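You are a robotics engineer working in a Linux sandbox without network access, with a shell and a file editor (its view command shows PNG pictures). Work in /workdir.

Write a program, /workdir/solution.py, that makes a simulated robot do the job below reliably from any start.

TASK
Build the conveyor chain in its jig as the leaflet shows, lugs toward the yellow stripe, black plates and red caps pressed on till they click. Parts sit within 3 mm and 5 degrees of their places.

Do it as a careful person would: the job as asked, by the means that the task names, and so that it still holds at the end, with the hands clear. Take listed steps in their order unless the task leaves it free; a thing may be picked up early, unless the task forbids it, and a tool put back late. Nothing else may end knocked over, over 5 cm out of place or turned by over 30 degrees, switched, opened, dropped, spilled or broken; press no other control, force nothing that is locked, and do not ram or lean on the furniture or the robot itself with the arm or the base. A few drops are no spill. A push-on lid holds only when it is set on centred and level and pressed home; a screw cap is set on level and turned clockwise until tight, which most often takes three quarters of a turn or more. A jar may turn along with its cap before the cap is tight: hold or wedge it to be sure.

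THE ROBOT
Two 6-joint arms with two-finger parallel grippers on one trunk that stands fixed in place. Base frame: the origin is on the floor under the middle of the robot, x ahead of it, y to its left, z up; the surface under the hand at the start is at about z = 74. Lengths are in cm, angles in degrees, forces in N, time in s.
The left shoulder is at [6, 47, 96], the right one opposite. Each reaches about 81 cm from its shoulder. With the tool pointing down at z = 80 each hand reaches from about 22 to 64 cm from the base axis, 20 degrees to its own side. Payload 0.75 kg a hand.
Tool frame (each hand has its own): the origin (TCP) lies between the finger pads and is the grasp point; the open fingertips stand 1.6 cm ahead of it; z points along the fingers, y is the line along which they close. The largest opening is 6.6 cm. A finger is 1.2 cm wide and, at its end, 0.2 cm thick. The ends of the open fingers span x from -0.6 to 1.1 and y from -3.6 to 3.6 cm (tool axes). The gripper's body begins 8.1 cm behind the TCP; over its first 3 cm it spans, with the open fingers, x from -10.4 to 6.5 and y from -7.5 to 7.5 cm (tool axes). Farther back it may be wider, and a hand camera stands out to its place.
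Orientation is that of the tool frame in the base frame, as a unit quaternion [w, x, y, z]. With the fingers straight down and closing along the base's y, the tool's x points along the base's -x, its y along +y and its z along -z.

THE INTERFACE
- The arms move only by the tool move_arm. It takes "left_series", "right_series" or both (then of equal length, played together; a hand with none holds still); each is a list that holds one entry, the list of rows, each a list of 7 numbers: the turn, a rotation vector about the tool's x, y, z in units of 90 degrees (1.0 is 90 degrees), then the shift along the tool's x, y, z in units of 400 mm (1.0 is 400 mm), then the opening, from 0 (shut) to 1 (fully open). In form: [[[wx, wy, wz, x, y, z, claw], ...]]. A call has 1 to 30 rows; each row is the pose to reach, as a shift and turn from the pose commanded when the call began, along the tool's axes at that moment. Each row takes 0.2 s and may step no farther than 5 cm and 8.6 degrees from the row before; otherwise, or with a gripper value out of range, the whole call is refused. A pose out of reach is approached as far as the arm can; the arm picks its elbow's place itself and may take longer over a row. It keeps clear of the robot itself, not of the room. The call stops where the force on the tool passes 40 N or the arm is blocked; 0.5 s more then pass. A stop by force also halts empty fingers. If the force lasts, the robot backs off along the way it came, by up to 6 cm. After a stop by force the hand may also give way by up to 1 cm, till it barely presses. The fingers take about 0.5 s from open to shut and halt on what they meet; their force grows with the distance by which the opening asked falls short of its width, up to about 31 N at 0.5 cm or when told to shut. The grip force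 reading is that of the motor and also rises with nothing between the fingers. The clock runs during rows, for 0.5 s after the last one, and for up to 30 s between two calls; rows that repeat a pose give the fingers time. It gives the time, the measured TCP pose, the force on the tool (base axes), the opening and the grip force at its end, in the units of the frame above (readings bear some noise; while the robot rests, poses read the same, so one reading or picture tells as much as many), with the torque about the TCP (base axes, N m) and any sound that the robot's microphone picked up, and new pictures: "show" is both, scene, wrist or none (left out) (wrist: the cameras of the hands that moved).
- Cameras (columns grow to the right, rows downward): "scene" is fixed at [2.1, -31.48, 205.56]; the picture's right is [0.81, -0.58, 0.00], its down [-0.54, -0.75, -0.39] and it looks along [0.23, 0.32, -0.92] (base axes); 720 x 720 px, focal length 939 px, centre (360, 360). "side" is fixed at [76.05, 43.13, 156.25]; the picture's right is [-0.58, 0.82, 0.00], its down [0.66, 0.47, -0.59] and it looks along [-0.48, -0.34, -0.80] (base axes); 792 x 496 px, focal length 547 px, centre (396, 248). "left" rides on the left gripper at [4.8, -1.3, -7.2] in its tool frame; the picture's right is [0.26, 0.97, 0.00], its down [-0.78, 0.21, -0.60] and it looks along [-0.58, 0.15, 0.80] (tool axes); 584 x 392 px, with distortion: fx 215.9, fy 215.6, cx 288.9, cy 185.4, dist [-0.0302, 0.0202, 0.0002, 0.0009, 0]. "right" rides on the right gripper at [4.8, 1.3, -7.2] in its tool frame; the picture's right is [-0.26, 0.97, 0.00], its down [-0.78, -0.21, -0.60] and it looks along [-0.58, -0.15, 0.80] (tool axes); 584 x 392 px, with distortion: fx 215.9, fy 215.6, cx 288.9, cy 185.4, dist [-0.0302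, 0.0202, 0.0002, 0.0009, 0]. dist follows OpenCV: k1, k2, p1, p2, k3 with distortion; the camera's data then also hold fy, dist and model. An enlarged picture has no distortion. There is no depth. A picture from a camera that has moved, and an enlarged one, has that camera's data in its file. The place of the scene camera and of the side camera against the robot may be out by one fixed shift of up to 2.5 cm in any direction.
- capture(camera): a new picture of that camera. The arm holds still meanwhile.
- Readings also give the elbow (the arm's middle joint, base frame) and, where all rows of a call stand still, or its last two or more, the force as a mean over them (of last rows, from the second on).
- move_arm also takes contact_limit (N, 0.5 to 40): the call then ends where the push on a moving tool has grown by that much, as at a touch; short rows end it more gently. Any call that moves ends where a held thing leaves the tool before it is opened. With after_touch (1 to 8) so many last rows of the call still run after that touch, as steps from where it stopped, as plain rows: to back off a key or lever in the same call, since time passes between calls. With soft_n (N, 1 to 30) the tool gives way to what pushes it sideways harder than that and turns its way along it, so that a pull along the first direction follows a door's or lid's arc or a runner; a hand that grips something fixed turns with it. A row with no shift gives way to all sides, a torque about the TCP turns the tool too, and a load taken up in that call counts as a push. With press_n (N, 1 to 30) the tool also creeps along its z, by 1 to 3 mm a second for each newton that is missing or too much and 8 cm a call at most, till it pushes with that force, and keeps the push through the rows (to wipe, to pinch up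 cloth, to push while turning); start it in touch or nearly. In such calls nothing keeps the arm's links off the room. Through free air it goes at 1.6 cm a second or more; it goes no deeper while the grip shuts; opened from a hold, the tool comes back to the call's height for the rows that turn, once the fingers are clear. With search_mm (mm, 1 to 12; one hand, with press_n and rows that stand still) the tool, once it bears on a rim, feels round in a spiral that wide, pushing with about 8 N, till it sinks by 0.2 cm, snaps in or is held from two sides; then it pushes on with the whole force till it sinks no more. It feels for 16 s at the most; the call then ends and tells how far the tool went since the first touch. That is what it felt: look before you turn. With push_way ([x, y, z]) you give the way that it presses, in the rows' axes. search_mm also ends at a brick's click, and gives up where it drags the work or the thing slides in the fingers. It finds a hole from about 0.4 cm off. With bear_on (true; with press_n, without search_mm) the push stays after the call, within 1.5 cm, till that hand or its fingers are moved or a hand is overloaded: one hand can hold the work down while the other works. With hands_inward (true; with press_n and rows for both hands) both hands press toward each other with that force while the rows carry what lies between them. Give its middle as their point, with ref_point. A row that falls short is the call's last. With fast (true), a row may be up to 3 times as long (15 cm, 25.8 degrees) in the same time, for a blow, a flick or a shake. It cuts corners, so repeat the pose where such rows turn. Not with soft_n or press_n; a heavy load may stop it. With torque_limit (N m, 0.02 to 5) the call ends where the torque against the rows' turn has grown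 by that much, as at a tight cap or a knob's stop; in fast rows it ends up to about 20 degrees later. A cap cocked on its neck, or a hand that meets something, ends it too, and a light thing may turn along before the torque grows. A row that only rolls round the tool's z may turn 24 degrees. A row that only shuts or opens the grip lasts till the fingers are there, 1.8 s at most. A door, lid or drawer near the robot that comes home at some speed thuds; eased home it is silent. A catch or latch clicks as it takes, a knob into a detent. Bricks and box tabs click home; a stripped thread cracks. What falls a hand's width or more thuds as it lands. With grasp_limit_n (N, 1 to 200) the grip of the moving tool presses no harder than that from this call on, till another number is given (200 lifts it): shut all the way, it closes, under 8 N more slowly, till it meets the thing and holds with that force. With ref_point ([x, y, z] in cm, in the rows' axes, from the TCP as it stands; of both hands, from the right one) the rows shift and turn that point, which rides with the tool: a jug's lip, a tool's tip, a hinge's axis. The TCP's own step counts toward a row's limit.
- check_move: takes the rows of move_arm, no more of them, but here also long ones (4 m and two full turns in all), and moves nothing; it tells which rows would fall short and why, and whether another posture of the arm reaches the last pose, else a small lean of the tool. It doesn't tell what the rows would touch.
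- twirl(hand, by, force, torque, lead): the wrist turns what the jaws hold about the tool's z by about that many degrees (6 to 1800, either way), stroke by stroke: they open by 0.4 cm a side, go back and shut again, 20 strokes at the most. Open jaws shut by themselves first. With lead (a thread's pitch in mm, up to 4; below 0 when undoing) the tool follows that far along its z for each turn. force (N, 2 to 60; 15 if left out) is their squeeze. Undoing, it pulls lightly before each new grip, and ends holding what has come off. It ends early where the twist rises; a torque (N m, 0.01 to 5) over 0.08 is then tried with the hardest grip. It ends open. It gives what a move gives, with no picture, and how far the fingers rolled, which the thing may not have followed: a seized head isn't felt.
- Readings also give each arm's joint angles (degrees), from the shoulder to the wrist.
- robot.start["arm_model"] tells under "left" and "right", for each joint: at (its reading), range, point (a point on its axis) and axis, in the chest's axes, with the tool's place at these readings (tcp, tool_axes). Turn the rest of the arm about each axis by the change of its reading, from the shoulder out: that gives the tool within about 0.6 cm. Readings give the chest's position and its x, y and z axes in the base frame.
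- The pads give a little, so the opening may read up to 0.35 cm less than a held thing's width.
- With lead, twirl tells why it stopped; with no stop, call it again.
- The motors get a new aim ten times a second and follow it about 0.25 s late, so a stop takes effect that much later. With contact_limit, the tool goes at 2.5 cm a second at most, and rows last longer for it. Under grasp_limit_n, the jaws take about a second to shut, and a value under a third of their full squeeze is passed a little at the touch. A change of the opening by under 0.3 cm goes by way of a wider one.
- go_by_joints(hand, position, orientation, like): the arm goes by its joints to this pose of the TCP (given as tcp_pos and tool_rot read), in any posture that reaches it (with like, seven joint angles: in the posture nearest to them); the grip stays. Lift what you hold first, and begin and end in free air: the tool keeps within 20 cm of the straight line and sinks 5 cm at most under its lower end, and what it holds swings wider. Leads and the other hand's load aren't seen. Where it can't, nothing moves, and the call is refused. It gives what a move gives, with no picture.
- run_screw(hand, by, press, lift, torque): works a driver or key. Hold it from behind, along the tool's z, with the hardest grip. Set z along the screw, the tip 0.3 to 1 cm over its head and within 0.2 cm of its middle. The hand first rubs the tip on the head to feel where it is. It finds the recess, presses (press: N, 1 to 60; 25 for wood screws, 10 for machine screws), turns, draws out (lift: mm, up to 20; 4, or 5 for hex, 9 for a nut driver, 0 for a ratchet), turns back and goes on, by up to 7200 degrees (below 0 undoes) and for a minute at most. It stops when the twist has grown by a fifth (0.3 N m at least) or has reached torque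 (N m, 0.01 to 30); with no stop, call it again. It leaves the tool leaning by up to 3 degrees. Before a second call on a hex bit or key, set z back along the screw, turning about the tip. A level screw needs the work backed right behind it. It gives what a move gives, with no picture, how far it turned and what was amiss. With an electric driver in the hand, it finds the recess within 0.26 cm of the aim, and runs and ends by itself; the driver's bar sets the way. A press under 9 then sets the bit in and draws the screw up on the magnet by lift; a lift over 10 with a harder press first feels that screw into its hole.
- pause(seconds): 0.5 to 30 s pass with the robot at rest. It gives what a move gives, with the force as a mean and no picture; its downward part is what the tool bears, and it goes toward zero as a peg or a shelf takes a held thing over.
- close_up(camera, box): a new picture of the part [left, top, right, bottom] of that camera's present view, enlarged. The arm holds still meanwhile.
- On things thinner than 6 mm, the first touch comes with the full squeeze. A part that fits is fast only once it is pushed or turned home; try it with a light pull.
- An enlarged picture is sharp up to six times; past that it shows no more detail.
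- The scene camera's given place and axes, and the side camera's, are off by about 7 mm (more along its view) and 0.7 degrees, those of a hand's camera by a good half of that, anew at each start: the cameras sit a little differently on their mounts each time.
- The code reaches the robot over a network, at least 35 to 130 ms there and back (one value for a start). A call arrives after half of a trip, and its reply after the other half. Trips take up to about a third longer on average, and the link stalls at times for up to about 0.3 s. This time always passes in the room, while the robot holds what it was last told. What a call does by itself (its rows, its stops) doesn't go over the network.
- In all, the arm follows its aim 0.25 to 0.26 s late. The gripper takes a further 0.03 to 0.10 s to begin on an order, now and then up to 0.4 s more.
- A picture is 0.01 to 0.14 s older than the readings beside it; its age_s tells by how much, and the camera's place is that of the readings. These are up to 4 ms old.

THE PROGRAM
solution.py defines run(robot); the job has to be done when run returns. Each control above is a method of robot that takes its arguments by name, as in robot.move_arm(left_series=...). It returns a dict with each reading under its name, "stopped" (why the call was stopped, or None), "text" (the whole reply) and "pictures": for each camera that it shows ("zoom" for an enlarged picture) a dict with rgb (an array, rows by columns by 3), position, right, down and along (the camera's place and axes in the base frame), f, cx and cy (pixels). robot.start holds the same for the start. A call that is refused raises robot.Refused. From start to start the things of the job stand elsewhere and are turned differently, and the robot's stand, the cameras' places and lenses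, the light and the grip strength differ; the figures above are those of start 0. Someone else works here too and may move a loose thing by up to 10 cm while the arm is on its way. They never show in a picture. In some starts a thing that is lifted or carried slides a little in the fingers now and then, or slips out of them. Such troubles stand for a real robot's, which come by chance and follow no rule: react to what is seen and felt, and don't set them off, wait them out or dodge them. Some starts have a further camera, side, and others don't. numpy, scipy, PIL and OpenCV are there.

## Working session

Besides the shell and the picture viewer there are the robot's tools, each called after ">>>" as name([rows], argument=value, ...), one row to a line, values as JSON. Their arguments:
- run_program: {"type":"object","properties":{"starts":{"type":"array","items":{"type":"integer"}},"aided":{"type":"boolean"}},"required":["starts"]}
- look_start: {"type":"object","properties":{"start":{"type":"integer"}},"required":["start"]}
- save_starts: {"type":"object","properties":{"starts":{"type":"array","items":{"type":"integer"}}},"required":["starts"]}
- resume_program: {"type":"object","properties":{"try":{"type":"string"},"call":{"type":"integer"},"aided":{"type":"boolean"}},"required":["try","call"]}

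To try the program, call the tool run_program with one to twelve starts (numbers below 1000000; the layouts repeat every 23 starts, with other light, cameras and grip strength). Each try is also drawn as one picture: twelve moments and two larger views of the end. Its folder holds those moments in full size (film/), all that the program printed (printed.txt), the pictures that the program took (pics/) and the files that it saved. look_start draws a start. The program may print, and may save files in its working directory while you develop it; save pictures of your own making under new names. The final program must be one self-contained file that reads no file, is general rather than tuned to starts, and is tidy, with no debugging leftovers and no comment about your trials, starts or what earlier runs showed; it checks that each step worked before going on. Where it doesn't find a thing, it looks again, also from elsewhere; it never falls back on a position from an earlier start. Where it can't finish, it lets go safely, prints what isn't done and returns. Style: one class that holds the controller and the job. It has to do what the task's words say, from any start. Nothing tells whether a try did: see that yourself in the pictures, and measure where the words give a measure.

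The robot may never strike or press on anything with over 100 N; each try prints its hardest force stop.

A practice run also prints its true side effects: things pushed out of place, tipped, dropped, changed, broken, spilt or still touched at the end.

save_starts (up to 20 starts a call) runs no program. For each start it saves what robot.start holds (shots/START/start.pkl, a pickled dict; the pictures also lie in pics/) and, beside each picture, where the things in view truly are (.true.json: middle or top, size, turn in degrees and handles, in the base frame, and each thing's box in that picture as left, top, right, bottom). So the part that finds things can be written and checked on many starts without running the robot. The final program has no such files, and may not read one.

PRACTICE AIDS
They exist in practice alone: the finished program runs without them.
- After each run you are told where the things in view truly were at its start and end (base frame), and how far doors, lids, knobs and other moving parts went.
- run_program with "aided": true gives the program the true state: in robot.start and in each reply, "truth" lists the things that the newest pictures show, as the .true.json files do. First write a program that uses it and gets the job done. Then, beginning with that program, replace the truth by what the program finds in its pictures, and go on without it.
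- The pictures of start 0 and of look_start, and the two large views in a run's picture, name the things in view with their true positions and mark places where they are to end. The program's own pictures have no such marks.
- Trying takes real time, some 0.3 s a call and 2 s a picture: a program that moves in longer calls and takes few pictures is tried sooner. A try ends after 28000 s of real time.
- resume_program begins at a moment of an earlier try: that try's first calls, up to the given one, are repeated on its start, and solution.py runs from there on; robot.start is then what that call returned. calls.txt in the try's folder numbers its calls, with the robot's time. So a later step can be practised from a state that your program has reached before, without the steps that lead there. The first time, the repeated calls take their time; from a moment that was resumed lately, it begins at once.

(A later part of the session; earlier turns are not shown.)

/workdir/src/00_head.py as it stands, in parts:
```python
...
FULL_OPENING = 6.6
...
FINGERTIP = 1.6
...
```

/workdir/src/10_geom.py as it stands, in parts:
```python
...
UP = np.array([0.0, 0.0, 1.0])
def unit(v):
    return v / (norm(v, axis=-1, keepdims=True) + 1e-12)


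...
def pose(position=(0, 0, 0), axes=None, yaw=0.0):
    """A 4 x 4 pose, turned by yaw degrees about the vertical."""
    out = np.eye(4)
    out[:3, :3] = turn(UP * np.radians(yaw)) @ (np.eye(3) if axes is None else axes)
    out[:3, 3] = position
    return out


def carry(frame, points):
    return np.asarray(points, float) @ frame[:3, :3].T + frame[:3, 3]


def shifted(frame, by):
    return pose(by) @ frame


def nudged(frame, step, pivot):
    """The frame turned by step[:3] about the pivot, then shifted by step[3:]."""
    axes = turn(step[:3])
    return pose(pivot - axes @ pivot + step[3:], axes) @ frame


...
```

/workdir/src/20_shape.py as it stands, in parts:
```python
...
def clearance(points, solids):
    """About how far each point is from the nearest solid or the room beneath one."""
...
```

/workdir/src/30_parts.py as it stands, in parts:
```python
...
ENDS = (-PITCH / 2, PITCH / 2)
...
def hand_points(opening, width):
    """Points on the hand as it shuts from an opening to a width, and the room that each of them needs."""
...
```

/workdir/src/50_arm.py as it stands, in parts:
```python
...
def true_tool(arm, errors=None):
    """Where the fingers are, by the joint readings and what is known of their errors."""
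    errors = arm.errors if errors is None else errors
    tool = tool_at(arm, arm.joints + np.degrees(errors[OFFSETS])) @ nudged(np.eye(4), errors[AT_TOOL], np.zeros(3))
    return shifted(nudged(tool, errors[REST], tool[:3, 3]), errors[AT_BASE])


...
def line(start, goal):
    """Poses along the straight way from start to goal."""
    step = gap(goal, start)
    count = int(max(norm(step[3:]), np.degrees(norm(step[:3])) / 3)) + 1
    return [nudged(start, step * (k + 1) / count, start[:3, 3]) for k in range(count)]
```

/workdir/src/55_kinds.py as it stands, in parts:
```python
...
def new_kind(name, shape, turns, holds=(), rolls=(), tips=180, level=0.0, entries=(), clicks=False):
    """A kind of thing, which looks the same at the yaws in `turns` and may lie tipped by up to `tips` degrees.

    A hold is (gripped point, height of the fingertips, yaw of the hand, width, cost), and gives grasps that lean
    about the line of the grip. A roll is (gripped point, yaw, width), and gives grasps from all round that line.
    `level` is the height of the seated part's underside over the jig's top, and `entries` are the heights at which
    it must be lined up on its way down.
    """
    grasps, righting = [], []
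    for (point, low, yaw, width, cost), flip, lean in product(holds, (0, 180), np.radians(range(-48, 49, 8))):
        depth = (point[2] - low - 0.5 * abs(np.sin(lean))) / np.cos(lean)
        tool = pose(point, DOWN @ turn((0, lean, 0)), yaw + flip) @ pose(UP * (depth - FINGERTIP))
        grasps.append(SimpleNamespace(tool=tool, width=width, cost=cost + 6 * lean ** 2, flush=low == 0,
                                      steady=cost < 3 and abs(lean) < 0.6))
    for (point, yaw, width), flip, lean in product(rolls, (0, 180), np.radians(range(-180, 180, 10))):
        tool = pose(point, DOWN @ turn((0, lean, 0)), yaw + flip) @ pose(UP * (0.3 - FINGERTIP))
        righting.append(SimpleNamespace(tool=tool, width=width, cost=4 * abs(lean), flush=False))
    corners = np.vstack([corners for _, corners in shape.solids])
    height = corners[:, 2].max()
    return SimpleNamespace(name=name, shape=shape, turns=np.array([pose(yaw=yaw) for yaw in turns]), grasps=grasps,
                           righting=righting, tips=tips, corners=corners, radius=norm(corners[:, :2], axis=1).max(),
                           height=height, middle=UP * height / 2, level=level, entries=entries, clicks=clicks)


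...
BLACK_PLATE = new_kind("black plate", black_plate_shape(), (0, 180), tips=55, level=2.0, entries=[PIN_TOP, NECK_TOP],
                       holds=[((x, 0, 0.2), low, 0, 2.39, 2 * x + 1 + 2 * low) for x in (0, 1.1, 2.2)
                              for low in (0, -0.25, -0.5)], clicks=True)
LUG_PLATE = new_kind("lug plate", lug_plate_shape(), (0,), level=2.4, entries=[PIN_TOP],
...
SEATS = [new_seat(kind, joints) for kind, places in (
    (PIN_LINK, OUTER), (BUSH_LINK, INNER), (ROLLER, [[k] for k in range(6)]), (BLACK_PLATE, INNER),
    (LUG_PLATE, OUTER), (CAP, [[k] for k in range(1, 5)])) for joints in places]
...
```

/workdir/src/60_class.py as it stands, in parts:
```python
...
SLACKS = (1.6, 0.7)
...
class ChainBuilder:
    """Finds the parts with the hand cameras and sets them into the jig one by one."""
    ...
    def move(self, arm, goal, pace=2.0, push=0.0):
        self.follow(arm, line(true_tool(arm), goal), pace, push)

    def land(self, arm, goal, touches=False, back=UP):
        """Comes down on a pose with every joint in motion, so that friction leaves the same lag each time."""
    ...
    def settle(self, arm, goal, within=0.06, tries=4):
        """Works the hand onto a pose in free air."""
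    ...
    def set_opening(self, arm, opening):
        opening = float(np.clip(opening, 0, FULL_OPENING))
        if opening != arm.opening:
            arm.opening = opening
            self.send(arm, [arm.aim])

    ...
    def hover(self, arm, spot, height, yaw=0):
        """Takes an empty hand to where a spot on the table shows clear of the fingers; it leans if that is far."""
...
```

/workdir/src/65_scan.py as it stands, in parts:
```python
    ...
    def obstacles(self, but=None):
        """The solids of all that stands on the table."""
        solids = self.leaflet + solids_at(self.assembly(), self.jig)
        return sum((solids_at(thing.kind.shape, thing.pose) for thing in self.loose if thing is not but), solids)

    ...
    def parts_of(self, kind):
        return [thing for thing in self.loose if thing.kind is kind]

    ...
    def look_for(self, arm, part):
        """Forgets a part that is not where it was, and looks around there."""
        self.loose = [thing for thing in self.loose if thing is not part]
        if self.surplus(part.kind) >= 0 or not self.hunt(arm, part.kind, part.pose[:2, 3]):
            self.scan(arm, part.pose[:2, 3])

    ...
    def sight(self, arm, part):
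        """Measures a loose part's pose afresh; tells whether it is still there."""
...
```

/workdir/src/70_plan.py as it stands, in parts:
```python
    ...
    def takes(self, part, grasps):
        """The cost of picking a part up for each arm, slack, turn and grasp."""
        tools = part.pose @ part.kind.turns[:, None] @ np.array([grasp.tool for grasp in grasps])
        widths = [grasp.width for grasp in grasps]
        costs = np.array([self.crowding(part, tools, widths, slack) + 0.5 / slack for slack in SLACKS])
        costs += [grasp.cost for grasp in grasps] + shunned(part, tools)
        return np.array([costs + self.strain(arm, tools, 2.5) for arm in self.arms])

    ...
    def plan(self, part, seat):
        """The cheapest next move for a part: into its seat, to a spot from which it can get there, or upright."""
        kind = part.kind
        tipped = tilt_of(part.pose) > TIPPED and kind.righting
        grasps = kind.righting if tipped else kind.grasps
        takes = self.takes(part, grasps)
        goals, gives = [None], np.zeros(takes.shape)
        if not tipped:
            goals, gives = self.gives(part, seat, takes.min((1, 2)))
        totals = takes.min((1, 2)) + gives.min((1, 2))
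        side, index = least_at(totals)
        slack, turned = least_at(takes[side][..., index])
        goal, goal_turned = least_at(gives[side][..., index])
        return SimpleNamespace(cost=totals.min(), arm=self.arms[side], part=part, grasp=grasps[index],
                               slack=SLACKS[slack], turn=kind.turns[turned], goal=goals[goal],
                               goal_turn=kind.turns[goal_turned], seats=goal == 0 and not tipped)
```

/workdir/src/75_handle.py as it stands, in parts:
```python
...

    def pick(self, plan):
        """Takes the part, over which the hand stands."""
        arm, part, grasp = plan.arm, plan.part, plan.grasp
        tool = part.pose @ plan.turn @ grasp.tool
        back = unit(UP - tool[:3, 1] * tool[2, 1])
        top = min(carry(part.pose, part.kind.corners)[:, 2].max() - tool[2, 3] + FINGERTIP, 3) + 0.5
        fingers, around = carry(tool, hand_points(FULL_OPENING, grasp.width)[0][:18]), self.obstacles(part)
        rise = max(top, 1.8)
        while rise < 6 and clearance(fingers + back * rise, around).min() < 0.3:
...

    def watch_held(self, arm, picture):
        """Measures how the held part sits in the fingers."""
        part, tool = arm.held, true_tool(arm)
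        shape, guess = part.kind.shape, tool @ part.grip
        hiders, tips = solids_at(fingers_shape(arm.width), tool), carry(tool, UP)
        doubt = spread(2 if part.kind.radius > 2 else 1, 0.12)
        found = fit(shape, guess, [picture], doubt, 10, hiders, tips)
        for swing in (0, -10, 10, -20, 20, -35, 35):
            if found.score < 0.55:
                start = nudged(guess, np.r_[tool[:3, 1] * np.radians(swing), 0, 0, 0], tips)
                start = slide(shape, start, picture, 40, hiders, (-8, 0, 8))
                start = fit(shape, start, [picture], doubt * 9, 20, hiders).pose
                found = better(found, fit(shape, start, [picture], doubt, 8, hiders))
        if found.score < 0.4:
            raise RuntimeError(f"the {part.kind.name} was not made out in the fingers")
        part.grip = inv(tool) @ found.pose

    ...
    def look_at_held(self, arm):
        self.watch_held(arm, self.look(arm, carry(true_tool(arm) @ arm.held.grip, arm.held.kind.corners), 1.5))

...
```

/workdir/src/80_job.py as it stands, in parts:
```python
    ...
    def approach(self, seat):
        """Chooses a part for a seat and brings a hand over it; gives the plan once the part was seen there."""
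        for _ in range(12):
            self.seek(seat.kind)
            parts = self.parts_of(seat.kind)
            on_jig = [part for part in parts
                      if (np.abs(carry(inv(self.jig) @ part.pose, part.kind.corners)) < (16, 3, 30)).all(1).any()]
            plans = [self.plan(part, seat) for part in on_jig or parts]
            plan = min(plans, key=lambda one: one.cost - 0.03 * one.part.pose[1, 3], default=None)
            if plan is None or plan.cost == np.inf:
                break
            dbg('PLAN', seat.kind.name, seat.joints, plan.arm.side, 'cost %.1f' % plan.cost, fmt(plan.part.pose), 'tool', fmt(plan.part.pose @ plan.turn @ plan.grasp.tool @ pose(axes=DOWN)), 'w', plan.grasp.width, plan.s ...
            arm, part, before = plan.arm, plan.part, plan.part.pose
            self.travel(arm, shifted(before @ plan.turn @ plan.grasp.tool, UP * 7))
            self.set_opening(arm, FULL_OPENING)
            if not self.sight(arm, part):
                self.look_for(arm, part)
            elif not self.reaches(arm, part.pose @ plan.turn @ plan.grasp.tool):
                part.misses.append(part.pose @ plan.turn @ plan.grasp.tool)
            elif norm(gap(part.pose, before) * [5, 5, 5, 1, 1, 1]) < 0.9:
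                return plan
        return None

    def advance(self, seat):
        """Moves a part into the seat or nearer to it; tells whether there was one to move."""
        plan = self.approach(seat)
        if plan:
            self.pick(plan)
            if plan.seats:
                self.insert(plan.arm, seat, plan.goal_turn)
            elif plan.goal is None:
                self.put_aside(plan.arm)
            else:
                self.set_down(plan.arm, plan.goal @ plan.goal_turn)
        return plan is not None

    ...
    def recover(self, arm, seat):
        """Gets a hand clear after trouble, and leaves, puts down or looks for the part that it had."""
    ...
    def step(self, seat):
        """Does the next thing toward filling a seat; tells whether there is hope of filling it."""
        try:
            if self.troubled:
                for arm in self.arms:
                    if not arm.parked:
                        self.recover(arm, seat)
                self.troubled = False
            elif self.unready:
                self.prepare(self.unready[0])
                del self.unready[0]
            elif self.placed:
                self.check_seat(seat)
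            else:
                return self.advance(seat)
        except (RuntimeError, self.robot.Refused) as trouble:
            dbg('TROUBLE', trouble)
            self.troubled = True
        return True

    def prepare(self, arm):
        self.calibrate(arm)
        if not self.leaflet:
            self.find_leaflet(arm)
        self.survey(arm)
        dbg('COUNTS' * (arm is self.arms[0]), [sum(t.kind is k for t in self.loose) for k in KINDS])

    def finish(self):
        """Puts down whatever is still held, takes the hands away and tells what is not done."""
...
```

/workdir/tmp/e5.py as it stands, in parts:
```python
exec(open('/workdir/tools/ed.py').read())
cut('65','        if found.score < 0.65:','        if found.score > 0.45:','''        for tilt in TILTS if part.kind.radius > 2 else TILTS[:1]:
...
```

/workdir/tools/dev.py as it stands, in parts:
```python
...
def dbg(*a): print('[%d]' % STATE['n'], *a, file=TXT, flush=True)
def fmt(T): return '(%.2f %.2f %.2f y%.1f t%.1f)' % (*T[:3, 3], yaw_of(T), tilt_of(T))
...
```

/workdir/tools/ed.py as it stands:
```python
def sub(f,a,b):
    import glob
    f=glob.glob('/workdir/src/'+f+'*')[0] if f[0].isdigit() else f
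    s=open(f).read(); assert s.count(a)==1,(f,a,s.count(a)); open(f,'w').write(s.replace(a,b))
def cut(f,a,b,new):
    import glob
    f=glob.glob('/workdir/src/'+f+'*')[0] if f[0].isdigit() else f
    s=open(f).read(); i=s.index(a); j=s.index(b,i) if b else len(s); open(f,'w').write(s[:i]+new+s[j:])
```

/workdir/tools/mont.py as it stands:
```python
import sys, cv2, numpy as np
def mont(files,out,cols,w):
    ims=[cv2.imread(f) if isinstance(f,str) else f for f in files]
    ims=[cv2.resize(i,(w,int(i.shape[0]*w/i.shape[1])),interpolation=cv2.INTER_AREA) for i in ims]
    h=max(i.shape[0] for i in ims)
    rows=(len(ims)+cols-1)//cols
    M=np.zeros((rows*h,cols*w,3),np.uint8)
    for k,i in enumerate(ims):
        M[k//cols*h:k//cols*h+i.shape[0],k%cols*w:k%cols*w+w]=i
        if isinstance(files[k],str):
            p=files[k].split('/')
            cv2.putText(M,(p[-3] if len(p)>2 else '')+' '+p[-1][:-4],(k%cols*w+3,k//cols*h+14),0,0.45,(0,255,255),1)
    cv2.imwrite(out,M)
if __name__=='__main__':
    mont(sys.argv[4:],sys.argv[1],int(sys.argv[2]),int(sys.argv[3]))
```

View /workdir/runs/030_start76/film.png

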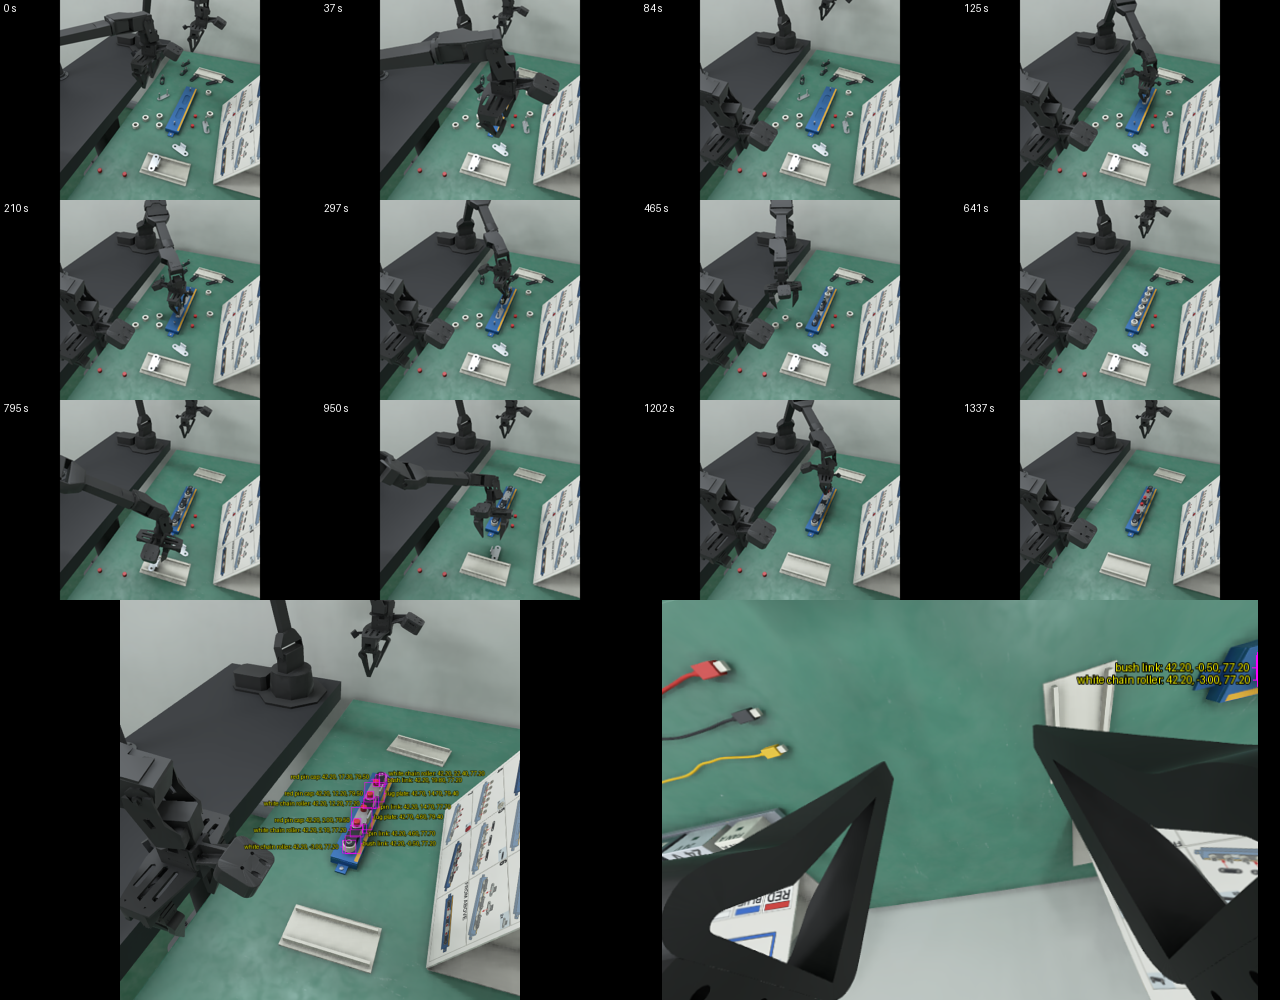

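```bash
cd /workdir; W=170 ./lg 030:76 770 812 'fit|miss' | cut -c1-170
```

```text
[770] l land<enter<insert 10 (40.43 11.11 81.24 y9.9 t15.5) lag [-0.1 0.2 0.5 -0.5 -0.3 -0. ] F [0.2, -0.1, 1.2] w 1.38
[771] l bear<enter<insert 3 (40.40 11.14 81.03 y10.4 t15.1) lag [-0.3 0.5 0.4 -0.6 0.4 0.1] F [2.4, -1.2, 3.3] w 1.38
[772] ENTRY cap [2] 3.7 0 h=3.26 <-0.5 -0.3 0.3 | -0.04 0.04 0.46> 
[773] l move<press_home<insert 2 (40.47 11.14 80.60 y10.8 t15.0) lag [-0.3 0.9 0.6 -0.8 0.2 -0. ] F [0.8, -0.9, 10.2] w 1.38
[774] PUSH 5 h=2.85 
[775] l move<press_home<insert 5 (40.46 11.13 80.54 y11.4 t14.5) lag [-0.5 1. 0.5 -1.3 0.4 -0.1] F [-1.0, 2.5, 10.4] w 1.38
[776] PUSH 9 h=2.79 
[777] l move<press_home<insert 6 (40.45 11.16 80.55 y12.4 t13.6) lag [-0.6 0.7 0.7 -1.2 0.6 -0.2] F [2.1, 0.9, 6.1] w 1.4
[778] PUSH 12 h=2.81 
[779] l move<leave<insert 1 (40.45 11.13 80.56 y12.3 t13.6) lag [-0.2 -0.5 -0.2 -0.4 0.3 0.1] F [-0.5, 0.7, -1.7] w 1.4
[780] l set_opening<let_go<leave 1 (40.46 11.11 80.58 y12.2 t13.6) lag [-0.2 -0.5 -0.2 -0.4 0.2 0.1] F [-0.9, 1.1, -1.0] w 2.3
[781] l move<leave<insert 3 (40.43 11.09 84.15 y12.0 t13.5) lag [-0.3 -1.3 -0.6 -0.4 0.7 -0. ] F [-0.1, -0.3, -3.9] w 2.3
[782] l set_opening<check_seat<step 1 (40.44 11.08 84.33 y12.3 t13.5) lag [-0.3 -1.2 -0.5 -0.3 0.3 0.2] F [1.4, -2.0, -3.6] w 6.6
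[783] SEATED cap [2] 0.85 112 
[783] 
[785] NOTE tamp [0.01 0.01 0.07]
[786] l set_opening<tamp<check_seat 1 (40.51 11.05 84.44 y12.3 t13.6) lag [-0.3 -1.2 -0.2 -0.3 0.1 0.1] F [2.4, -3.5, -2.0] w 0.0
[787] l land<settle<tamp 6 (41.13 11.36 83.10 y12.3 t13.6) lag [-0.2 0.4 0.1 -0.6 0.2 0.2] F [0.8, -0.4, 2.3] w 0.0
[788] l land<settle<tamp 7 (40.97 11.26 82.95 y12.1 t13.4) lag [-0. 0.2 0.3 -0.5 -0.2 0.2] F [-1.4, 0.2, 2.2] w 0.0
[789] l land<settle<tamp 7 (41.04 11.28 82.97 y12.4 t13.6) lag [-0. 0.2 0.2 -0.7 -0. 0.5] F [-1.0, 0.3, 2.7] w 0.0
[790] l land<tamp<check_seat 9 (41.30 11.23 81.72 y12.1 t13.9) lag [-0.2 0.3 0.7 -0.9 -0.3 0.1] F [-0.4, -0.6, 11.7] w 0.0
[791] l bear<tamp<check_seat 4 (41.23 11.23 81.71 y12.6 t13.3) lag [-0.4 0.8 0.8 -0.6 -0.1 -0.2] F [-1.3, 2.0, 11.1] w 0.0
[792] l bear<tamp<check_seat 4 (41.24 11.23 81.69 y13.0 t13.2) lag [-0.5 1.3 1. -1.1 0.3 -0. ] F [1.6, -0.8, 15.9] w 0.0
[793] l bear<tamp<check_seat 4 (41.23 11.24 81.69 y13.6 t12.9) lag [-0.6 1.7 1.3 -1.2 0.4 0.1] F [-1.1, 3.3, 20.0] w 0.0
[794] l bear<tamp<check_seat 4 (41.22 11.26 81.69 y14.2 t12.5) lag [-0.8 2.1 1.7 -1.4 0.3 0.2] F [3.1, 0.5, 22.7] w 0.0
[795] l bear<tamp<check_seat 4 (41.22 11.28 81.69 y14.4 t12.2) lag [-1. 2.6 1.9 -1.4 0.6 -0.1] F [4.2, -1.2, 30.6] w 0.0
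[796] l move<tamp<check_seat 5 (41.17 11.31 85.40 y14.5 t12.4) lag [-0.2 -1.2 -0.8 -0.7 0.5 0.5] F [0.3, -1.3, -2.1] w 0.0
[797] l set_opening<tamp<check_seat 1 (41.13 11.26 85.44 y14.4 t12.1) lag [-0.3 -1.1 -0.7 -0.2 0.5 -0. ] F [1.7, -2.2, -3.2] w 6.6
[797] PLAN cap [2] left cost 0.5 (41.00 11.20 78.87 y-168.3 t0.0) tool (41.00 11.20 80.67 y-168.3 t0.0) w 1.5 1.6 True (41.01 11.21 78.80 y-90.2 t0.0)
[798] l swing<travel<approach 23 (41.14 11.41 87.45 y-153.4 t1.0) lag [-0.1 0.1 -0.3 -0.4 0.2 0.1] F [-4.1, 5.7, -0.2] w 6.6
[799] l swing<travel<approach 2 (41.11 11.45 87.54 y-168.2 t0.2) lag [-0.1 0.3 -0.7 -0.5 0.6 0.2] F [-5.4, 5.6, -0.2] w 6.6
[801] l land<settle<pick 8 (41.15 11.38 82.27 y-168.3 t0.2) lag [-0.1 0.1 0.3 -0.4 0.1 -0.1] F [0.9, -0.8, 1.4] w 6.6
[802] l land<settle<pick 7 (41.07 11.17 82.59 y-168.2 t0.1) lag [-0.1 0. 0.7 -0.5 -0.3 0.1] F [1.7, -1.0, 2.1] w 6.6
[804] l set_opening<pick<advance 1 (41.07 11.22 82.43 y-168.3 t0.1) lag [-0.2 -0.1 0.6 -0.4 -0.1 -0.2] F [-1.6, 1.0, 1.4] w 3.1
[805] l land<settle<pick 7 (41.02 11.21 82.17 y-168.2 t0.2) lag [-0.2 0.3 0.5 -0.4 -0.1 0. ] F [1.0, -0.6, 1.9] w 3.1
[806] l land<settle<pick 7 (40.91 11.20 82.03 y-168.3 t0.2) lag [-0. 0.1 0.5 -0.5 -0.4 0.1] F [-0.4, -0.8, 2.2] w 3.1
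[807] l land<pick<advance 9 (41.03 11.19 80.68 y-168.4 t0.2) lag [-0.1 0.1 0.5 -0.7 -0. 0.1] F [0.6, -1.4, 2.9] w 3.1
[808] l set_opening<pick<advance 1 (41.02 11.16 80.67 y-168.3 t0.3) lag [-0.1 0.1 0.4 -0.6 0.1 0.1] F [1.7, -1.4, 3.2] w 1.38
[809] REPLY None {'heard': 'pop'}
[809] l move<pick<advance 3 (40.93 11.11 83.29 y-168.4 t0.3) lag [-0.1 -1.4 -0.4 -0.1 0.3 -0.1] F [1.2, -1.1, -3.8] w 1.38
[811] l swing<travel<insert 3 (41.21 11.32 83.58 y-170.0 t0.4) lag [-0. 0.5 0.2 -0.3 -0.2 0.2] F [-0.5, -1.2, 1.7] w 1.38
```

```bash
cd /workdir; W=170 ./lg 030:61 250 285 'fit' | cut -c1-170
```

```text
[250] l move<pick<advance 2 (31.10 27.78 78.76 y18.1 t23.6) lag [-0.2 -1.3 -0.1 0.2 0.2 -0.3] F [-0.1, 0.6, -4.0] w 1.43
[252] l swing<travel<insert 23 (48.66 4.38 86.27 y-131.6 t11.2) lag [-0.1 -0.3 0.2 0.1 -0.6 0.2] F [-7.6, 8.0, -0.9] w 1.43
[253] l swing<travel<insert 7 (48.67 -2.38 83.03 y-175.3 t22.2) lag [-0. -0.7 0.9 0.1 -0.9 -0.1] F [-6.5, 9.4, -0.1] w 1.43
[256] l land<settle<line_up 6 (48.69 -2.74 81.87 y-175.9 t24.1) lag [ 0.4 -0.9 2. -0.7 -1.1 -0. ] F [-0.2, -0.8, -0.4] w 1.43
[256] miss <-0.6 0.0 0.3 | 0.06 0.13 0.44> elbow 24
[257] l land<settle<line_up 7 (48.83 -2.33 82.09 y-175.2 t23.6) lag [ 0.1 -0.9 1.6 -0.5 -1.2 -0.1] F [-2.1, 4.5, 1.4] w 1.43
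[257] miss <-0.2 -0.4 -0.3 | -0.08 -0.28 0.22> elbow 25
[258] l land<settle<line_up 7 (48.66 -2.57 81.93 y-175.5 t24.2) lag [ 0.3 -0.9 1. -0.9 -0.7 0.4] F [5.7, -8.8, 5.6] w 1.43
[258] miss <-0.3 0.2 0.0 | 0.08 -0.05 0.39> elbow 26
[259] l land<settle<line_up 7 (48.70 -2.52 82.39 y-175.2 t23.7) lag [ 0.2 -0.7 1. -0.6 -1. 0.2] F [-2.1, 0.4, 0.8] w 1.43
[259] miss <-0.0 -0.3 -0.1 | 0.04 -0.09 -0.08> elbow 25
[261] l land<settle<line_up 6 (48.74 -2.64 82.49 y-175.5 t24.0) lag [ 0.2 -0.7 1.2 -0.5 -1. 0. ] F [0.3, -0.1, 0.4] w 1.43
[261] miss <0.1 -0.1 0.1 | 0.00 0.03 -0.16> elbow 25
[263] l land<settle<line_up 6 (48.75 -2.58 82.08 y-175.9 t23.7) lag [ 0.1 -0.9 1. -0.3 -0.7 -0.4] F [3.0, -4.0, 0.0] w 1.43
[263] miss <-0.1 -0.3 0.4 | -0.01 -0.03 0.24> elbow 25
[264] l land<settle<line_up 7 (48.85 -2.70 82.70 y-175.2 t24.2) lag [ 0.1 -0.6 1.4 -0.4 -0.9 -0.1] F [0.9, -2.0, 0.3] w 1.43
[264] miss <0.4 0.2 -0.1 | -0.10 0.09 -0.37> elbow 24
[265] l land<settle<line_up 7 (48.66 -2.53 81.96 y-175.4 t23.8) lag [ 0.1 -0.6 0.6 -0.4 -0.4 0. ] F [0.7, 0.3, 1.6] w 1.43
[265] miss <-0.1 -0.2 -0.0 | 0.09 -0.08 0.37> elbow 25
[266] l land<settle<line_up 7 (48.66 -2.60 82.10 y-175.6 t24.0) lag [ 0.2 -0.8 0.7 -0.4 -0.5 0. ] F [3.6, -4.4, 0.0] w 1.43
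[266] miss <-0.2 -0.1 0.1 | 0.08 -0.01 0.22> elbow 25
[268] l land<settle<line_up 7 (48.80 -2.55 82.30 y-175.4 t24.2) lag [ 0.2 -0.9 0.9 -0.7 -0.7 0.1] F [2.5, -3.9, -0.1] w 1.43
[268] miss <-0.3 0.2 -0.1 | -0.05 -0.06 0.03> elbow 25
[270] l land<enter<insert 9 (48.70 -2.59 81.93 y-175.3 t24.0) lag [ 0.1 -0.5 0.7 -0.4 -0.8 0. ] F [-6.9, 8.4, 0.6] w 1.43
[270] miss <0.1 -0.1 -0.1 | 0.05 -0.02 -0.20> elbow 25
[271] l bear<enter<insert 3 (48.80 -2.71 81.73 y-175.2 t23.7) lag [-0.1 -0.3 1. -1. 0.1 -0.2] F [2.8, -2.7, 4.3] w 1.43
[272] MORE 0.12
[273] l rub<enter<insert 28 (48.46 -2.72 80.56 y-175.4 t22.7) lag [-0. -1.3 1. -0.3 0.2 -0.3] F [8.5, -14.7, -0.1] w 1.43
[274] ENTRY bush link [4, 5] 3.7 0 h=2.40 <4.9 -1.0 -2.0 | -0.03 -0.37 2.36> 
[274] TROUBLE the left arm cannot reach that far
[275] l move<leave<recover 1 (48.43 -2.70 80.56 y-175.5 t22.7) lag [-0.1 -2. 1.1 -0.2 -0.4 -0.5] F [2.6, -3.9, -4.0] w 1.43
[276] l set_opening<let_go<leave 1 (48.35 -2.61 80.54 y-175.2 t22.4) lag [-0.1 -2. 1.1 -0.1 -0.9 -0.2] F [7.1, -11.3, -1.7] w 2.31
[277] l move<leave<recover 3 (48.41 -2.66 84.44 y-175.0 t22.6) lag [-0. -2.6 0.8 -0.6 -0.6 0. ] F [1.0, -3.1, -3.2] w 2.31
[278] l free<recover<step 3 (48.48 -2.81 87.39 y-174.8 t22.7) lag [-0. -2.3 1.1 -0.4 -0.7 -0.3] F [0.4, -1.6, -2.5] w 2.31
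[279] l free<recover<step 3 (48.59 -2.94 91.36 y-173.9 t23.3) lag [-0.1 -1.9 3. -0.2 -1.8 -0.7] F [-0.7, 0.9, 1.1] w 2.31
[280] l set_opening<check_seat<step 1 (48.64 -3.01 91.71 y-173.6 t23.5) lag [ 0. -2.5 2.2 -0.2 -1.1 -0.1] F [-3.5, 4.5, 0.4] w 6.58
[280] 
[281] SEATED bush link [4, 5] 0.15 298 
[282] l swing<travel<hover 20 (46.91 -2.17 83.36 y-39.8 t18.6) lag [ 0.1 -0.8 -0.4 -0.2 0.1 -0.1] F [0.4, -1.4, 1.3] w 6.58
[284] SEATED bush link [4, 5] 0.07 248 
[284] PLAN bush link [4, 5] right cost 0.9 (49.18 -5.25 78.39 y92.3 t5.1) tool (48.91 -7.76 80.66 y-177.4 t13.1) w 1.48 1.6 True (49.47 -5.13 76.00 y-85.5 t0.0)
[285] l swing<park<travel 14 (31.77 40.16 97.60 y-0.3 t0.3) lag [ 0.1 -1.3 -0.4 -0.2 0.9 0. ] F [4.4, -1.8, -0.2] w 6.58
```

```bash
cd /workdir; cat tmp/web.py; cat tools/lib.py | head -60; grep -h "PLAN black" runs/030_start*/log.txt | cut -c1-150 | head -50
```

```text
def work(self):
    for arm in self.unready[:]: self.prepare(arm)
    self.unready = []
    seat = SEATS[11]
    for lean in (0, 16, 24, 32, 8, 32, 24, 16, 40):
        self.takes = lambda part, G: ChainBuilder.takes(self, part, G) + [0 if g.width == WEB and abs(k % 13 * 8 - 48) == lean else 99 for k, g in enumerate(G)] + 50 * (tilt_of(part.pose) > 1 or part.pose[2, 3] > 74.3)
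        try:
            dbg('NOTE lean', lean)
            self.advance(seat)
        except RuntimeError as e:
            dbg('TROUBLE', e)
            for arm in self.arms:
                if not arm.parked:
                    with suppress(RuntimeError): self.recover(arm, seat)
    self.finish()
ChainBuilder.work = work
_save = lambda job: None
import pickle,glob,sys,time,json,os
for f in sorted(glob.glob('/workdir/src/*.py')): exec(compile(open(f).read(),f,'exec')) if not os.path.basename(f)[0] in '6789' else None
exec(''.join(open(f).read() for f in sorted(glob.glob('/workdir/src/[6-9]*.py'))))
sys.path.insert(0,'/workdir/tools')
from mont import mont
np.set_printoptions(suppress=True,linewidth=200,precision=2)
def fmt(T): return '(%.2f %.2f %.2f y%.1f t%.1f)' % (*T[:3, 3], yaw_of(T), tilt_of(T))
def fg(g): return '<%.1f %.1f %.1f | %.2f %.2f %.2f>' % (*np.degrees(g[:3]), *g[3:])
class Run:
    def __init__(s,name):
        s.dir=glob.glob('/workdir/runs/'+name.replace(':','_start')+('' if ':' in name else '*'))[0];s.log=pickle.load(open(s.dir+'/log.pkl','rb'))
        F=sorted(glob.glob(s.dir+'/pics/*zoom.png'),key=lambda f:int(f.split('/')[-1].split('_')[0]));P=[l for l in s.log if l['what']=='pic']
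        if len(F)!=len(P): print('pics',len(F),'logged',len(P))
        s.pics={l['n']:dict(l,file=f) for l,f in zip(P,F)}
        for l in P:
            f=s.dir+'/p%d.jpg'%l['n']
            if os.path.exists(f): s.pics[l['n']]=dict(l,file=f)
    def pic(s,n):
        l=s.pics[n];p=new_picture(dict(rgb=cv2.imread(l['file'])[...,::-1],f=l['f'],cx=l['centre'][0]+.5,cy=l['centre'][1]+.5),l['camera']);p.l=l;p.n=n;p.tool=l['camera']@inv(l['eye']);return p
    def fits(s,n): return [l for l in s.log if l['what']=='fit' and l['n']==n]
def draw(p,items,hiders=(),s=1.5,im=None):
    if im is None: im=cv2.resize(np.clip(p.rgb,0,255).astype(np.uint8)[...,::-1],None,fx=s,fy=s,interpolation=cv2.INTER_CUBIC)
    for sh,T in items:
        v=visible_edges(sh,T,p,hiders)
        if not len(v.index): continue
        o,w=edges_near(p,v,3);h=(w*np.exp(-.5*(o/1.1)**2)).max(1)
        for u,k in zip(v.pixels,h): cv2.circle(im,tuple(int(round(x*16)) for x in (u+.5)*s-.5),16,(0,255,255) if k>.4 else (255,0,255),-1,cv2.LINE_AA,4)
    return im
def label(im,t,at=(4,22),c=(0,255,255),k=.7): cv2.putText(im,t,tuple(map(int,at)),0,k,(0,0,0),4);cv2.putText(im,t,tuple(map(int,at)),0,k,c,1,cv2.LINE_AA);return im
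def calib(build,par,free,pics,Ts,doubt,hid=None,its=(10,8,6,4,3,3,2,2),sig=0.3):
    """build(par[,pic]) -> shape; each picture has its own pose with prior covariance doubt"""
    par=dict(par);p0=dict(par);Ts=list(Ts);G=list(Ts);n=len(free);W=inv(doubt)
    for width in its:
        H=np.zeros((n+6*len(pics),)*2);g=np.zeros(len(H));sc=[];cache={}
        for i,(p,T) in enumerate(zip(pics,Ts)):
            a=(p.key,) if build.__code__.co_argcount>1 else ()
            if a not in cache: cache[a]=(build(SimpleNamespace(**par),*a),[build(SimpleNamespace(**{**par,k:par[k]+1e-5}),*a) for k in free])
            sh,shs=cache[a]
            v=visible_edges(sh,T,p,hid[i] if hid else ());o,w=edges_near(p,v,max(width,3));eye=carry(inv(T),p.camera[:3,3])
            Jp=np.array([((project(p,carry(T,all_edges(s2,eye)[0][v.index]))-v.pixels)*v.normals).sum(1)/1e-5 for s2 in shs]).T
            Jp[np.abs(Jp)>1000]=0
            Jm=np.c_[Jp,edge_rates(p,v,T[:3,3])];vt=w**2*np.exp(-.5*(o/(width/2.2))**2);vt/=vt.sum(1,keepdims=True)+.15
            ix=np.r_[np.arange(n),n+6*i+np.arange(6)];H[np.ix_(ix,ix)]+=Jm.T@(Jm*vt.sum(1)[:,None]);g[ix]+=Jm.T@(vt*o).sum(1)
            H[np.ix_(ix[n:],ix[n:])]+=W;g[ix[n:]]-=W@gap(T,G[i])
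            sc.append((w*np.exp(-.5*(o/1.1)**2)).max(1).mean())
        H[range(n),range(n)]+=1/sig**2;g[:n]-=np.array([par[k]-p0[k] for k in free])/sig**2
        d=np.linalg.solve(H,g)
        for k,x in zip(free,d): par[k]+=x
        Ts=[nudged(T,d[n+6*i:n+6*i+6],T[:3,3]) for i,T in enumerate(Ts)]
    sd=np.sqrt(np.diag(inv(H)))
    print(' '.join('%s=%.3f(%.3f)'%(k,par[k],s) for k,s in zip(free,sd)),'score',np.round(sc,2))
    return par,Ts
def scene_of(p):
    """assembly shape and hiders for a logged picture"""
    l=p.l;job=ChainBuilder.__new__(ChainBuilder);job.built=SEATS[:l['built']]
    hid=solids_at(fingers_shape(l['width']),p.tool)
    if l['held']: hid=hid+solids_at(KIND[l['held'][0]].shape,p.tool@l['held'][1])
    return job.assembly(),hid
KIND={k.name:k for k in KINDS}
import io
[501] PLAN black plate [0, 1] left cost 1.4 (46.84 47.46 74.19 y86.7 t3.1) tool (46.85 47.37 75.60 y-93.4 t5.0) w 2.39 1.6 True (38.17 18.49 78.00 y-8
[540] PLAN black plate [2, 3] left cost 4.5 (39.23 43.43 74.13 y10.9 t4.4) tool (39.47 43.59 75.77 y10.4 t10.8) w 2.39 0.7 True (38.33 8.33 78.00 y-89
[573] PLAN black plate [4, 5] left cost 4.8 (36.71 30.97 73.99 y-26.1 t5.9) tool (36.86 30.71 75.63 y-25.3 t11.2) w 2.39 0.7 True (38.50 -1.83 78.00 y
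[465] PLAN black plate [0, 1] left cost 0.5 (57.69 44.24 75.23 y-97.3 t4.7) tool (57.60 44.27 76.32 y-97.3 t4.7) w 2.39 1.6 True (49.69 23.49 78.00 y-
[495] PLAN black plate [2, 3] left cost 3.6 (63.45 45.77 73.82 y17.6 t3.5) tool (63.35 45.74 75.48 y17.7 t4.5) w 2.39 1.6 True (50.00 13.33 78.00 y-88
[527] PLAN black plate [4, 5] left cost 15.4 (52.31 50.30 73.84 y-17.3 t7.9) tool (51.68 50.73 75.46 y166.1 t27.4) w 2.39 0.7 True (50.31 3.18 78.00 y
[483] PLAN black plate [0, 1] left cost 0.4 (47.65 33.58 75.26 y80.9 t0.0) tool (47.65 33.58 76.36 y80.9 t0.0) w 2.39 1.6 True (42.33 15.15 78.00 y-91
[521] PLAN black plate [2, 3] left cost 1.6 (57.75 39.44 74.21 y60.6 t3.0) tool (57.67 39.37 75.62 y-119.2 t5.5) w 2.39 1.6 True (42.00 5.00 78.00 y-9
[552] PLAN black plate [4, 5] left cost 9.2 (40.17 40.15 74.00 y-25.0 t0.0) tool (39.67 40.38 75.42 y-25.0 t24.0) w 2.39 1.6 True (41.67 -5.15 78.00 y
[483] PLAN black plate [0, 1] left cost 0.4 (50.27 28.85 75.11 y72.7 t0.0) tool (50.27 28.85 76.21 y-107.3 t0.0) w 2.39 1.6 True (42.12 17.16 78.00 y-
[521] PLAN black plate [2, 3] left cost 0.8 (39.94 32.44 74.86 y75.0 t0.0) tool (39.94 32.44 75.96 y-105.0 t0.0) w 2.39 1.6 True (42.33 7.00 78.00 y-8
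[557] PLAN black plate [4, 5] left cost 19.5 (55.02 29.54 73.69 y85.0 t8.4) tool (55.24 29.61 75.34 y86.0 t8.4) w 2.39 0.7 True (42.55 -3.16 78.00 y-8
[542] PLAN black plate [0, 1] left cost 0.6 (48.88 35.18 75.51 y-83.2 t2.3) tool (48.84 35.19 76.61 y-83.2 t2.3) w 2.39 1.6 True (47.08 15.16 78.00 y-
[585] PLAN black plate [2, 3] left cost 1.0 (43.46 34.30 75.53 y-78.4 t2.2) tool (43.45 34.17 76.69 y-78.1 t7.4) w 2.39 1.6 True (47.00 5.00 78.00 y-9
[617] PLAN black plate [4, 5] left cost 4.3 (46.23 41.16 74.55 y37.2 t4.0) tool (47.03 41.76 76.10 y37.2 t36.0) w 2.39 1.6 True (46.92 -5.16 78.00 y-9
[479] PLAN black plate [0, 1] left cost 2.2 (57.47 39.32 74.17 y4.7 t7.0) tool (57.32 39.50 75.82 y5.6 t8.6) w 2.39 1.6 True (44.89 13.46 78.00 y-85.6
[515] PLAN black plate [2, 3] left cost 2.4 (55.50 24.41 74.00 y-75.2 t0.0) tool (55.45 24.61 75.65 y104.8 t8.0) w 2.39 1.6 True (45.67 3.33 78.00 y-8
[547] PLAN black plate [4, 5] left cost 7.5 (55.67 32.93 74.55 y-42.2 t0.0) tool (54.32 34.16 75.92 y137.8 t32.0) w 2.39 0.7 True (46.44 -6.80 78.00 y
[535] PLAN black plate [0, 1] left cost 1.6 (43.46 25.39 74.11 y-42.4 t4.4) tool (43.54 25.35 75.78 y-42.5 t3.8) w 2.39 1.6 True (47.86 15.13 78.00 y-
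[566] PLAN black plate [2, 3] left cost 7.6 (60.84 32.84 73.75 y-21.5 t2.9) tool (60.53 33.01 75.44 y-21.1 t13.5) w 2.39 1.6 True (48.67 5.00 78.00 y-
[596] PLAN black plate [4, 5] left cost 15.0 (51.17 39.64 74.08 y-10.1 t2.3) tool (50.03 39.85 75.64 y-10.1 t2.3) w 2.39 0.7 False (33.67 -1.00 74.00 
[616] PLAN black plate [4, 5] right cost 2.0 (33.67 -1.00 74.00 y90.0 t0.0) tool (33.67 -1.20 75.65 y-90.0 t8.0) w 2.39 1.6 True (49.47 -5.13 78.00 y-
[504] PLAN black plate [0, 1] left cost 0.5 (53.51 27.60 75.05 y85.1 t0.0) tool (53.51 27.60 76.15 y85.1 t0.0) w 2.39 1.6 True (47.54 14.12 78.00 y-94
[535] PLAN black plate [2, 3] left cost 2.1 (48.15 28.13 74.42 y-89.4 t5.3) tool (48.08 28.20 76.08 y90.3 t4.3) w 2.39 1.6 True (46.67 4.00 78.00 y-94
[537] PLAN black plate [2, 3] left cost 0.9 (48.01 27.71 75.30 y-90.7 t0.0) tool (48.01 27.57 76.45 y-90.7 t8.0) w 2.39 1.6 True (46.67 4.00 78.00 y-9
[575] PLAN black plate [4, 5] left cost 10.3 (56.50 33.54 74.00 y-32.2 t0.0) tool (56.14 33.76 75.68 y-32.2 t16.0) w 2.39 0.7 False (31.67 -2.00 74.00
[595] PLAN black plate [4, 5] left cost 8.9 (56.41 33.54 74.14 y-26.8 t6.2) tool (56.25 33.81 75.77 y-26.0 t11.6) w 2.39 0.7 False (31.67 -2.00 74.00 
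[612] PLAN black plate [4, 5] right cost 1.9 (31.67 -2.00 74.00 y-90.0 t0.0) tool (31.67 -2.20 75.65 y-90.0 t8.0) w 2.39 1.6 True (45.80 -6.12 78.00 y
[514] PLAN black plate [0, 1] left cost 1.1 (42.55 38.48 75.53 y85.6 t3.2) tool (42.49 38.53 76.88 y-94.4 t3.2) w 2.39 1.6 True (41.66 18.82 78.00 y-9
[545] PLAN black plate [2, 3] left cost 8.0 (39.07 39.47 74.61 y-86.0 t4.5) tool (38.99 39.35 76.27 y-85.6 t5.9) w 2.39 1.6 True (41.33 8.67 78.00 y-9
[579] PLAN black plate [4, 5] left cost 18.5 (55.31 37.01 74.52 y-33.5 t0.0) tool (55.14 37.12 76.17 y-33.5 t8.0) w 2.39 1.6 True (41.01 -1.49 78.00 y
[479] PLAN black plate [0, 1] left cost 1.7 (51.80 41.00 74.09 y46.7 t5.1) tool (51.69 40.99 75.75 y47.1 t4.8) w 2.39 1.6 True (48.62 14.49 78.00 y-91
[512] PLAN black plate [2, 3] left cost 2.1 (56.21 26.68 74.22 y18.6 t4.8) tool (56.01 26.48 75.86 y-162.0 t10.6) w 2.39 1.6 True (48.33 4.33 78.00 y-
[542] PLAN black plate [4, 5] left cost 24.6 (58.70 33.30 73.98 y-5.6 t5.5) tool (61.08 33.23 75.68 y-6.4 t8.6) w 2.39 0.7 False (36.33 -4.67 74.00 y9
[563] PLAN black plate [4, 5] right cost 2.0 (36.33 -4.67 74.00 y90.0 t0.0) tool (36.33 -4.87 75.65 y-90.0 t8.0) w 2.39 1.6 True (48.04 -5.82 78.00 y-
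[460] PLAN black plate [0, 1] left cost 0.9 (47.95 38.60 75.28 y78.7 t8.0) tool (47.80 38.63 76.37 y78.7 t8.0) w 2.39 1.6 True (48.83 15.83 78.00 y-89
[492] PLAN black plate [2, 3] left cost 2.8 (62.32 42.55 74.00 y-85.2 t2.8) tool (62.37 42.42 75.66 y-85.4 t5.8) w 2.39 1.6 True (49.00 5.67 78.00 y-8
[531] PLAN black plate [4, 5] left cost 15.3 (60.59 35.52 74.00 y-53.6 t0.0) tool (60.06 36.24 75.62 y126.4 t32.0) w 2.39 1.6 True (49.17 -4.49 78.00 
[492] PLAN black plate [0, 1] left cost 0.5 (39.49 35.81 74.62 y71.0 t0.0) tool (39.49 35.81 75.72 y71.0 t0.0) w 2.39 1.6 True (41.03 18.83 78.00 y-90
[532] PLAN black plate [2, 3] left cost 1.0 (49.87 34.91 74.50 y40.3 t3.2) tool (49.87 34.83 75.85 y-139.7 t3.2) w 2.39 1.6 True (41.00 8.67 78.00 y-9
[564] PLAN black plate [4, 5] left cost 1.8 (57.48 41.53 74.38 y-22.7 t4.3) tool (57.27 41.66 75.83 y-22.3 t12.0) w 2.39 1.6 True (40.97 -1.49 78.00 y
```

```bash
cd /workdir; cat > tmp/e.py <<'EOF'
exec(open('/workdir/tools/ed.py').read())
sub('55', """    about the line of the grip. A roll is (gripped point, yaw, width), and gives grasps from all round that line.
""", """    about the line of the grip; one of no width hooks the shut fingertips into a hole. A roll is (gripped point,
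    yaw, width), and gives grasps from all round that line.
""")
sub('55', "for low in (0, -0.25, -0.5)], clicks=True)", "for low in (0, -0.25, -0.5)] + [((ENDS[1], 0, 0.3), 0, 90, 0, 22)], clicks=True)")
sub('70', "slack=SLACKS[slack], turn=kind.turns[turned], goal=goals[goal],", "opening=width and width + SLACKS[slack], turn=kind.turns[turned], goal=goals[goal],")
sub('70', "        return SimpleNamespace(cost=totals.min()", "        width = grasps[index].width\n        return SimpleNamespace(cost=totals.min()")
cut('75', "    def pick(self, plan):", "    def watch_held", '''    def reach_down(self, plan):
        """Lowers the fingers to the part, over which the hand stands."""
        arm, part, grasp = plan.arm, plan.part, plan.grasp
        tool = part.pose @ plan.turn @ grasp.tool
        back = unit(UP - tool[:3, 1] * tool[2, 1])
        top = min(carry(part.pose, part.kind.corners)[:, 2].max() - tool[2, 3] + FINGERTIP, 3) + 0.5
        fingers, around = carry(tool, hand_points(FULL_OPENING, grasp.width)[0][:18]), self.obstacles(part)
        rise = max(top, 1.8)
        while rise < 6 and clearance(fingers + back * rise, around).min() < 0.3:
            rise += 0.5
        self.settle(arm, shifted(tool, back * rise), 0.25)
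        if not self.sight(arm, part):
            raise RuntimeError(f"the {part.kind.name} was lost from sight")
        tool = part.pose @ plan.turn @ grasp.tool
        part.misses.append(tool)
        self.set_opening(arm, plan.opening)
        self.settle(arm, shifted(tool, back * max(top, 1.2)), 0.1)
        self.land(arm, shifted(tool, -UP * 0.25 * grasp.flush), True, back)
        if true_tool(arm)[2, 3] > tool[2, 3] + 0.5:
            raise RuntimeError(f"the fingers did not get down to the {part.kind.name}")

    def drag(self, plan):
        """Swings a plate that cannot be gripped by one of its holes: to a free side, and rather toward the arm."""
        arm, part = plan.arm, plan.part
        self.reach_down(plan)
        pivot, hole = carry(part.pose @ plan.turn, [(x, 0, 0) for x in ENDS])
        swings = [nudged(np.eye(4), np.r_[0, 0, angle, 0, 0, 0], pivot) for angle in (-0.7, 0.7)]
        corners = np.array([carry(swing @ part.pose, part.kind.corners) for swing in swings])
        room = clearance(corners + UP * 0.3, self.obstacles(part)).min(1, initial=0.3)
        swing = swings[np.argmin([norm(carry(swing, hole) - arm.shoulder) for swing in swings] - 40 * room)]
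        self.move(arm, shifted(true_tool(arm), carry(swing, hole) - hole), 0.5, 1.5)
        part.pose = swing @ part.pose

    def pick(self, plan):
        arm, part, grasp = plan.arm, plan.part, plan.grasp
        self.reach_down(plan)
        before = true_tool(arm)
        self.set_opening(arm, 0)
        if abs(arm.width + 0.15 - grasp.width) > 0.35 or arm.width < 0.03:
            self.set_opening(arm, plan.opening)
            raise RuntimeError(f"the fingers missed the {part.kind.name}")
        part.grip = inv(before) @ part.pose @ plan.turn
        part.grip[1, 3] = inv(grasp.tool)[1, 3]
        arm.held, part.grasp = part, grasp
        self.move(arm, shifted(before, UP * 2.5))
        self.look_at_held(arm)

''')
sub('80', """        if plan:
            self.pick(plan)""", """        if plan and not plan.opening:
            self.drag(plan)
        elif plan:
            self.pick(plan)""")
sub('80', "plan.slack", "plan.opening")
sub('80', "            dbg('TROUBLE', trouble)\n", "            dbg('TROUBLE', trouble)\n            print(f\"Recovering: {trouble}.\")\n")
EOF
python3 tmp/e.py; grep -n "slack" src/*.py | cut -c1-140
cat > tmp/hook.py <<'EOF'
def work(self):
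    for arm in self.unready[:]: self.prepare(arm)
    self.unready = []
    seat = SEATS[11]
    for n, lean in enumerate((24, 40, 32, 16, 40, 8)):
        P = sorted(self.parts_of(BLACK_PLATE), key=lambda p: -p.pose[0, 3]); at = P[n % len(P)].pose[:3, 3].copy()
        self.takes = lambda part, G: ChainBuilder.takes(self, part, G) + [0 if g.width == 0 and abs(k % 13 * 8 - 48) == lean else 999 for k, g in enumerate(G)] + 50 * norm(part.pose[:3, 3] - at)
        try:
            dbg('NOTE lean', lean)
            plan = self.approach(seat); a = plan.part.pose
            self.drag(plan); b = plan.part.pose
            self.hover(plan.arm, b[:2, 3], 12)
            ok = self.sight(plan.arm, plan.part)
            dbg('NOTE drag', fmt(a), fmt(b), ok, fmt(plan.part.pose))
            if not ok: self.look_for(plan.arm, plan.part)
        except RuntimeError as e:
            dbg('TROUBLE', e)
            for arm in self.arms:
                if not arm.parked:
                    with suppress(RuntimeError): self.recover(arm, seat)
    self.finish()
ChainBuilder.work = work
_save = lambda job: None
EOF
./mk tmp/hook.py; python3 -c "import solution"; grep -n "slack\|PLAN" sm tools/sm.py 2>/dev/null | head
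```

```text
src/70_plan.py:12:    def crowding(self, part, tools, widths, slack):
src/70_plan.py:18:            points, needed = hand_points(min(width + slack, FULL_OPENING), width)
src/70_plan.py:33:        """The cost of picking a part up for each arm, slack, turn and grasp."""
src/70_plan.py:36:        costs = np.array([self.crowding(part, tools, widths, slack) + 0.5 / slack for slack in SLACKS])
src/70_plan.py:69:        slack, turned = least_at(takes[side][..., index])
src/70_plan.py:73:                               opening=width and width + SLACKS[slack], turn=kind.turns[turned], goal=goals[goal],
src/75_handle.py:78:    def let_go(self, arm, slack=0.9):
src/75_handle.py:81:        self.set_opening(arm, arm.width + slack)
sm:10:        m=re.match(r'\[(\d+)\] (COUNTS|PLAN|TROUBLE|SEATED|REPLY|ENTRY|NOTE) (.*)',l)
sm:16:        elif t=='PLAN':
```

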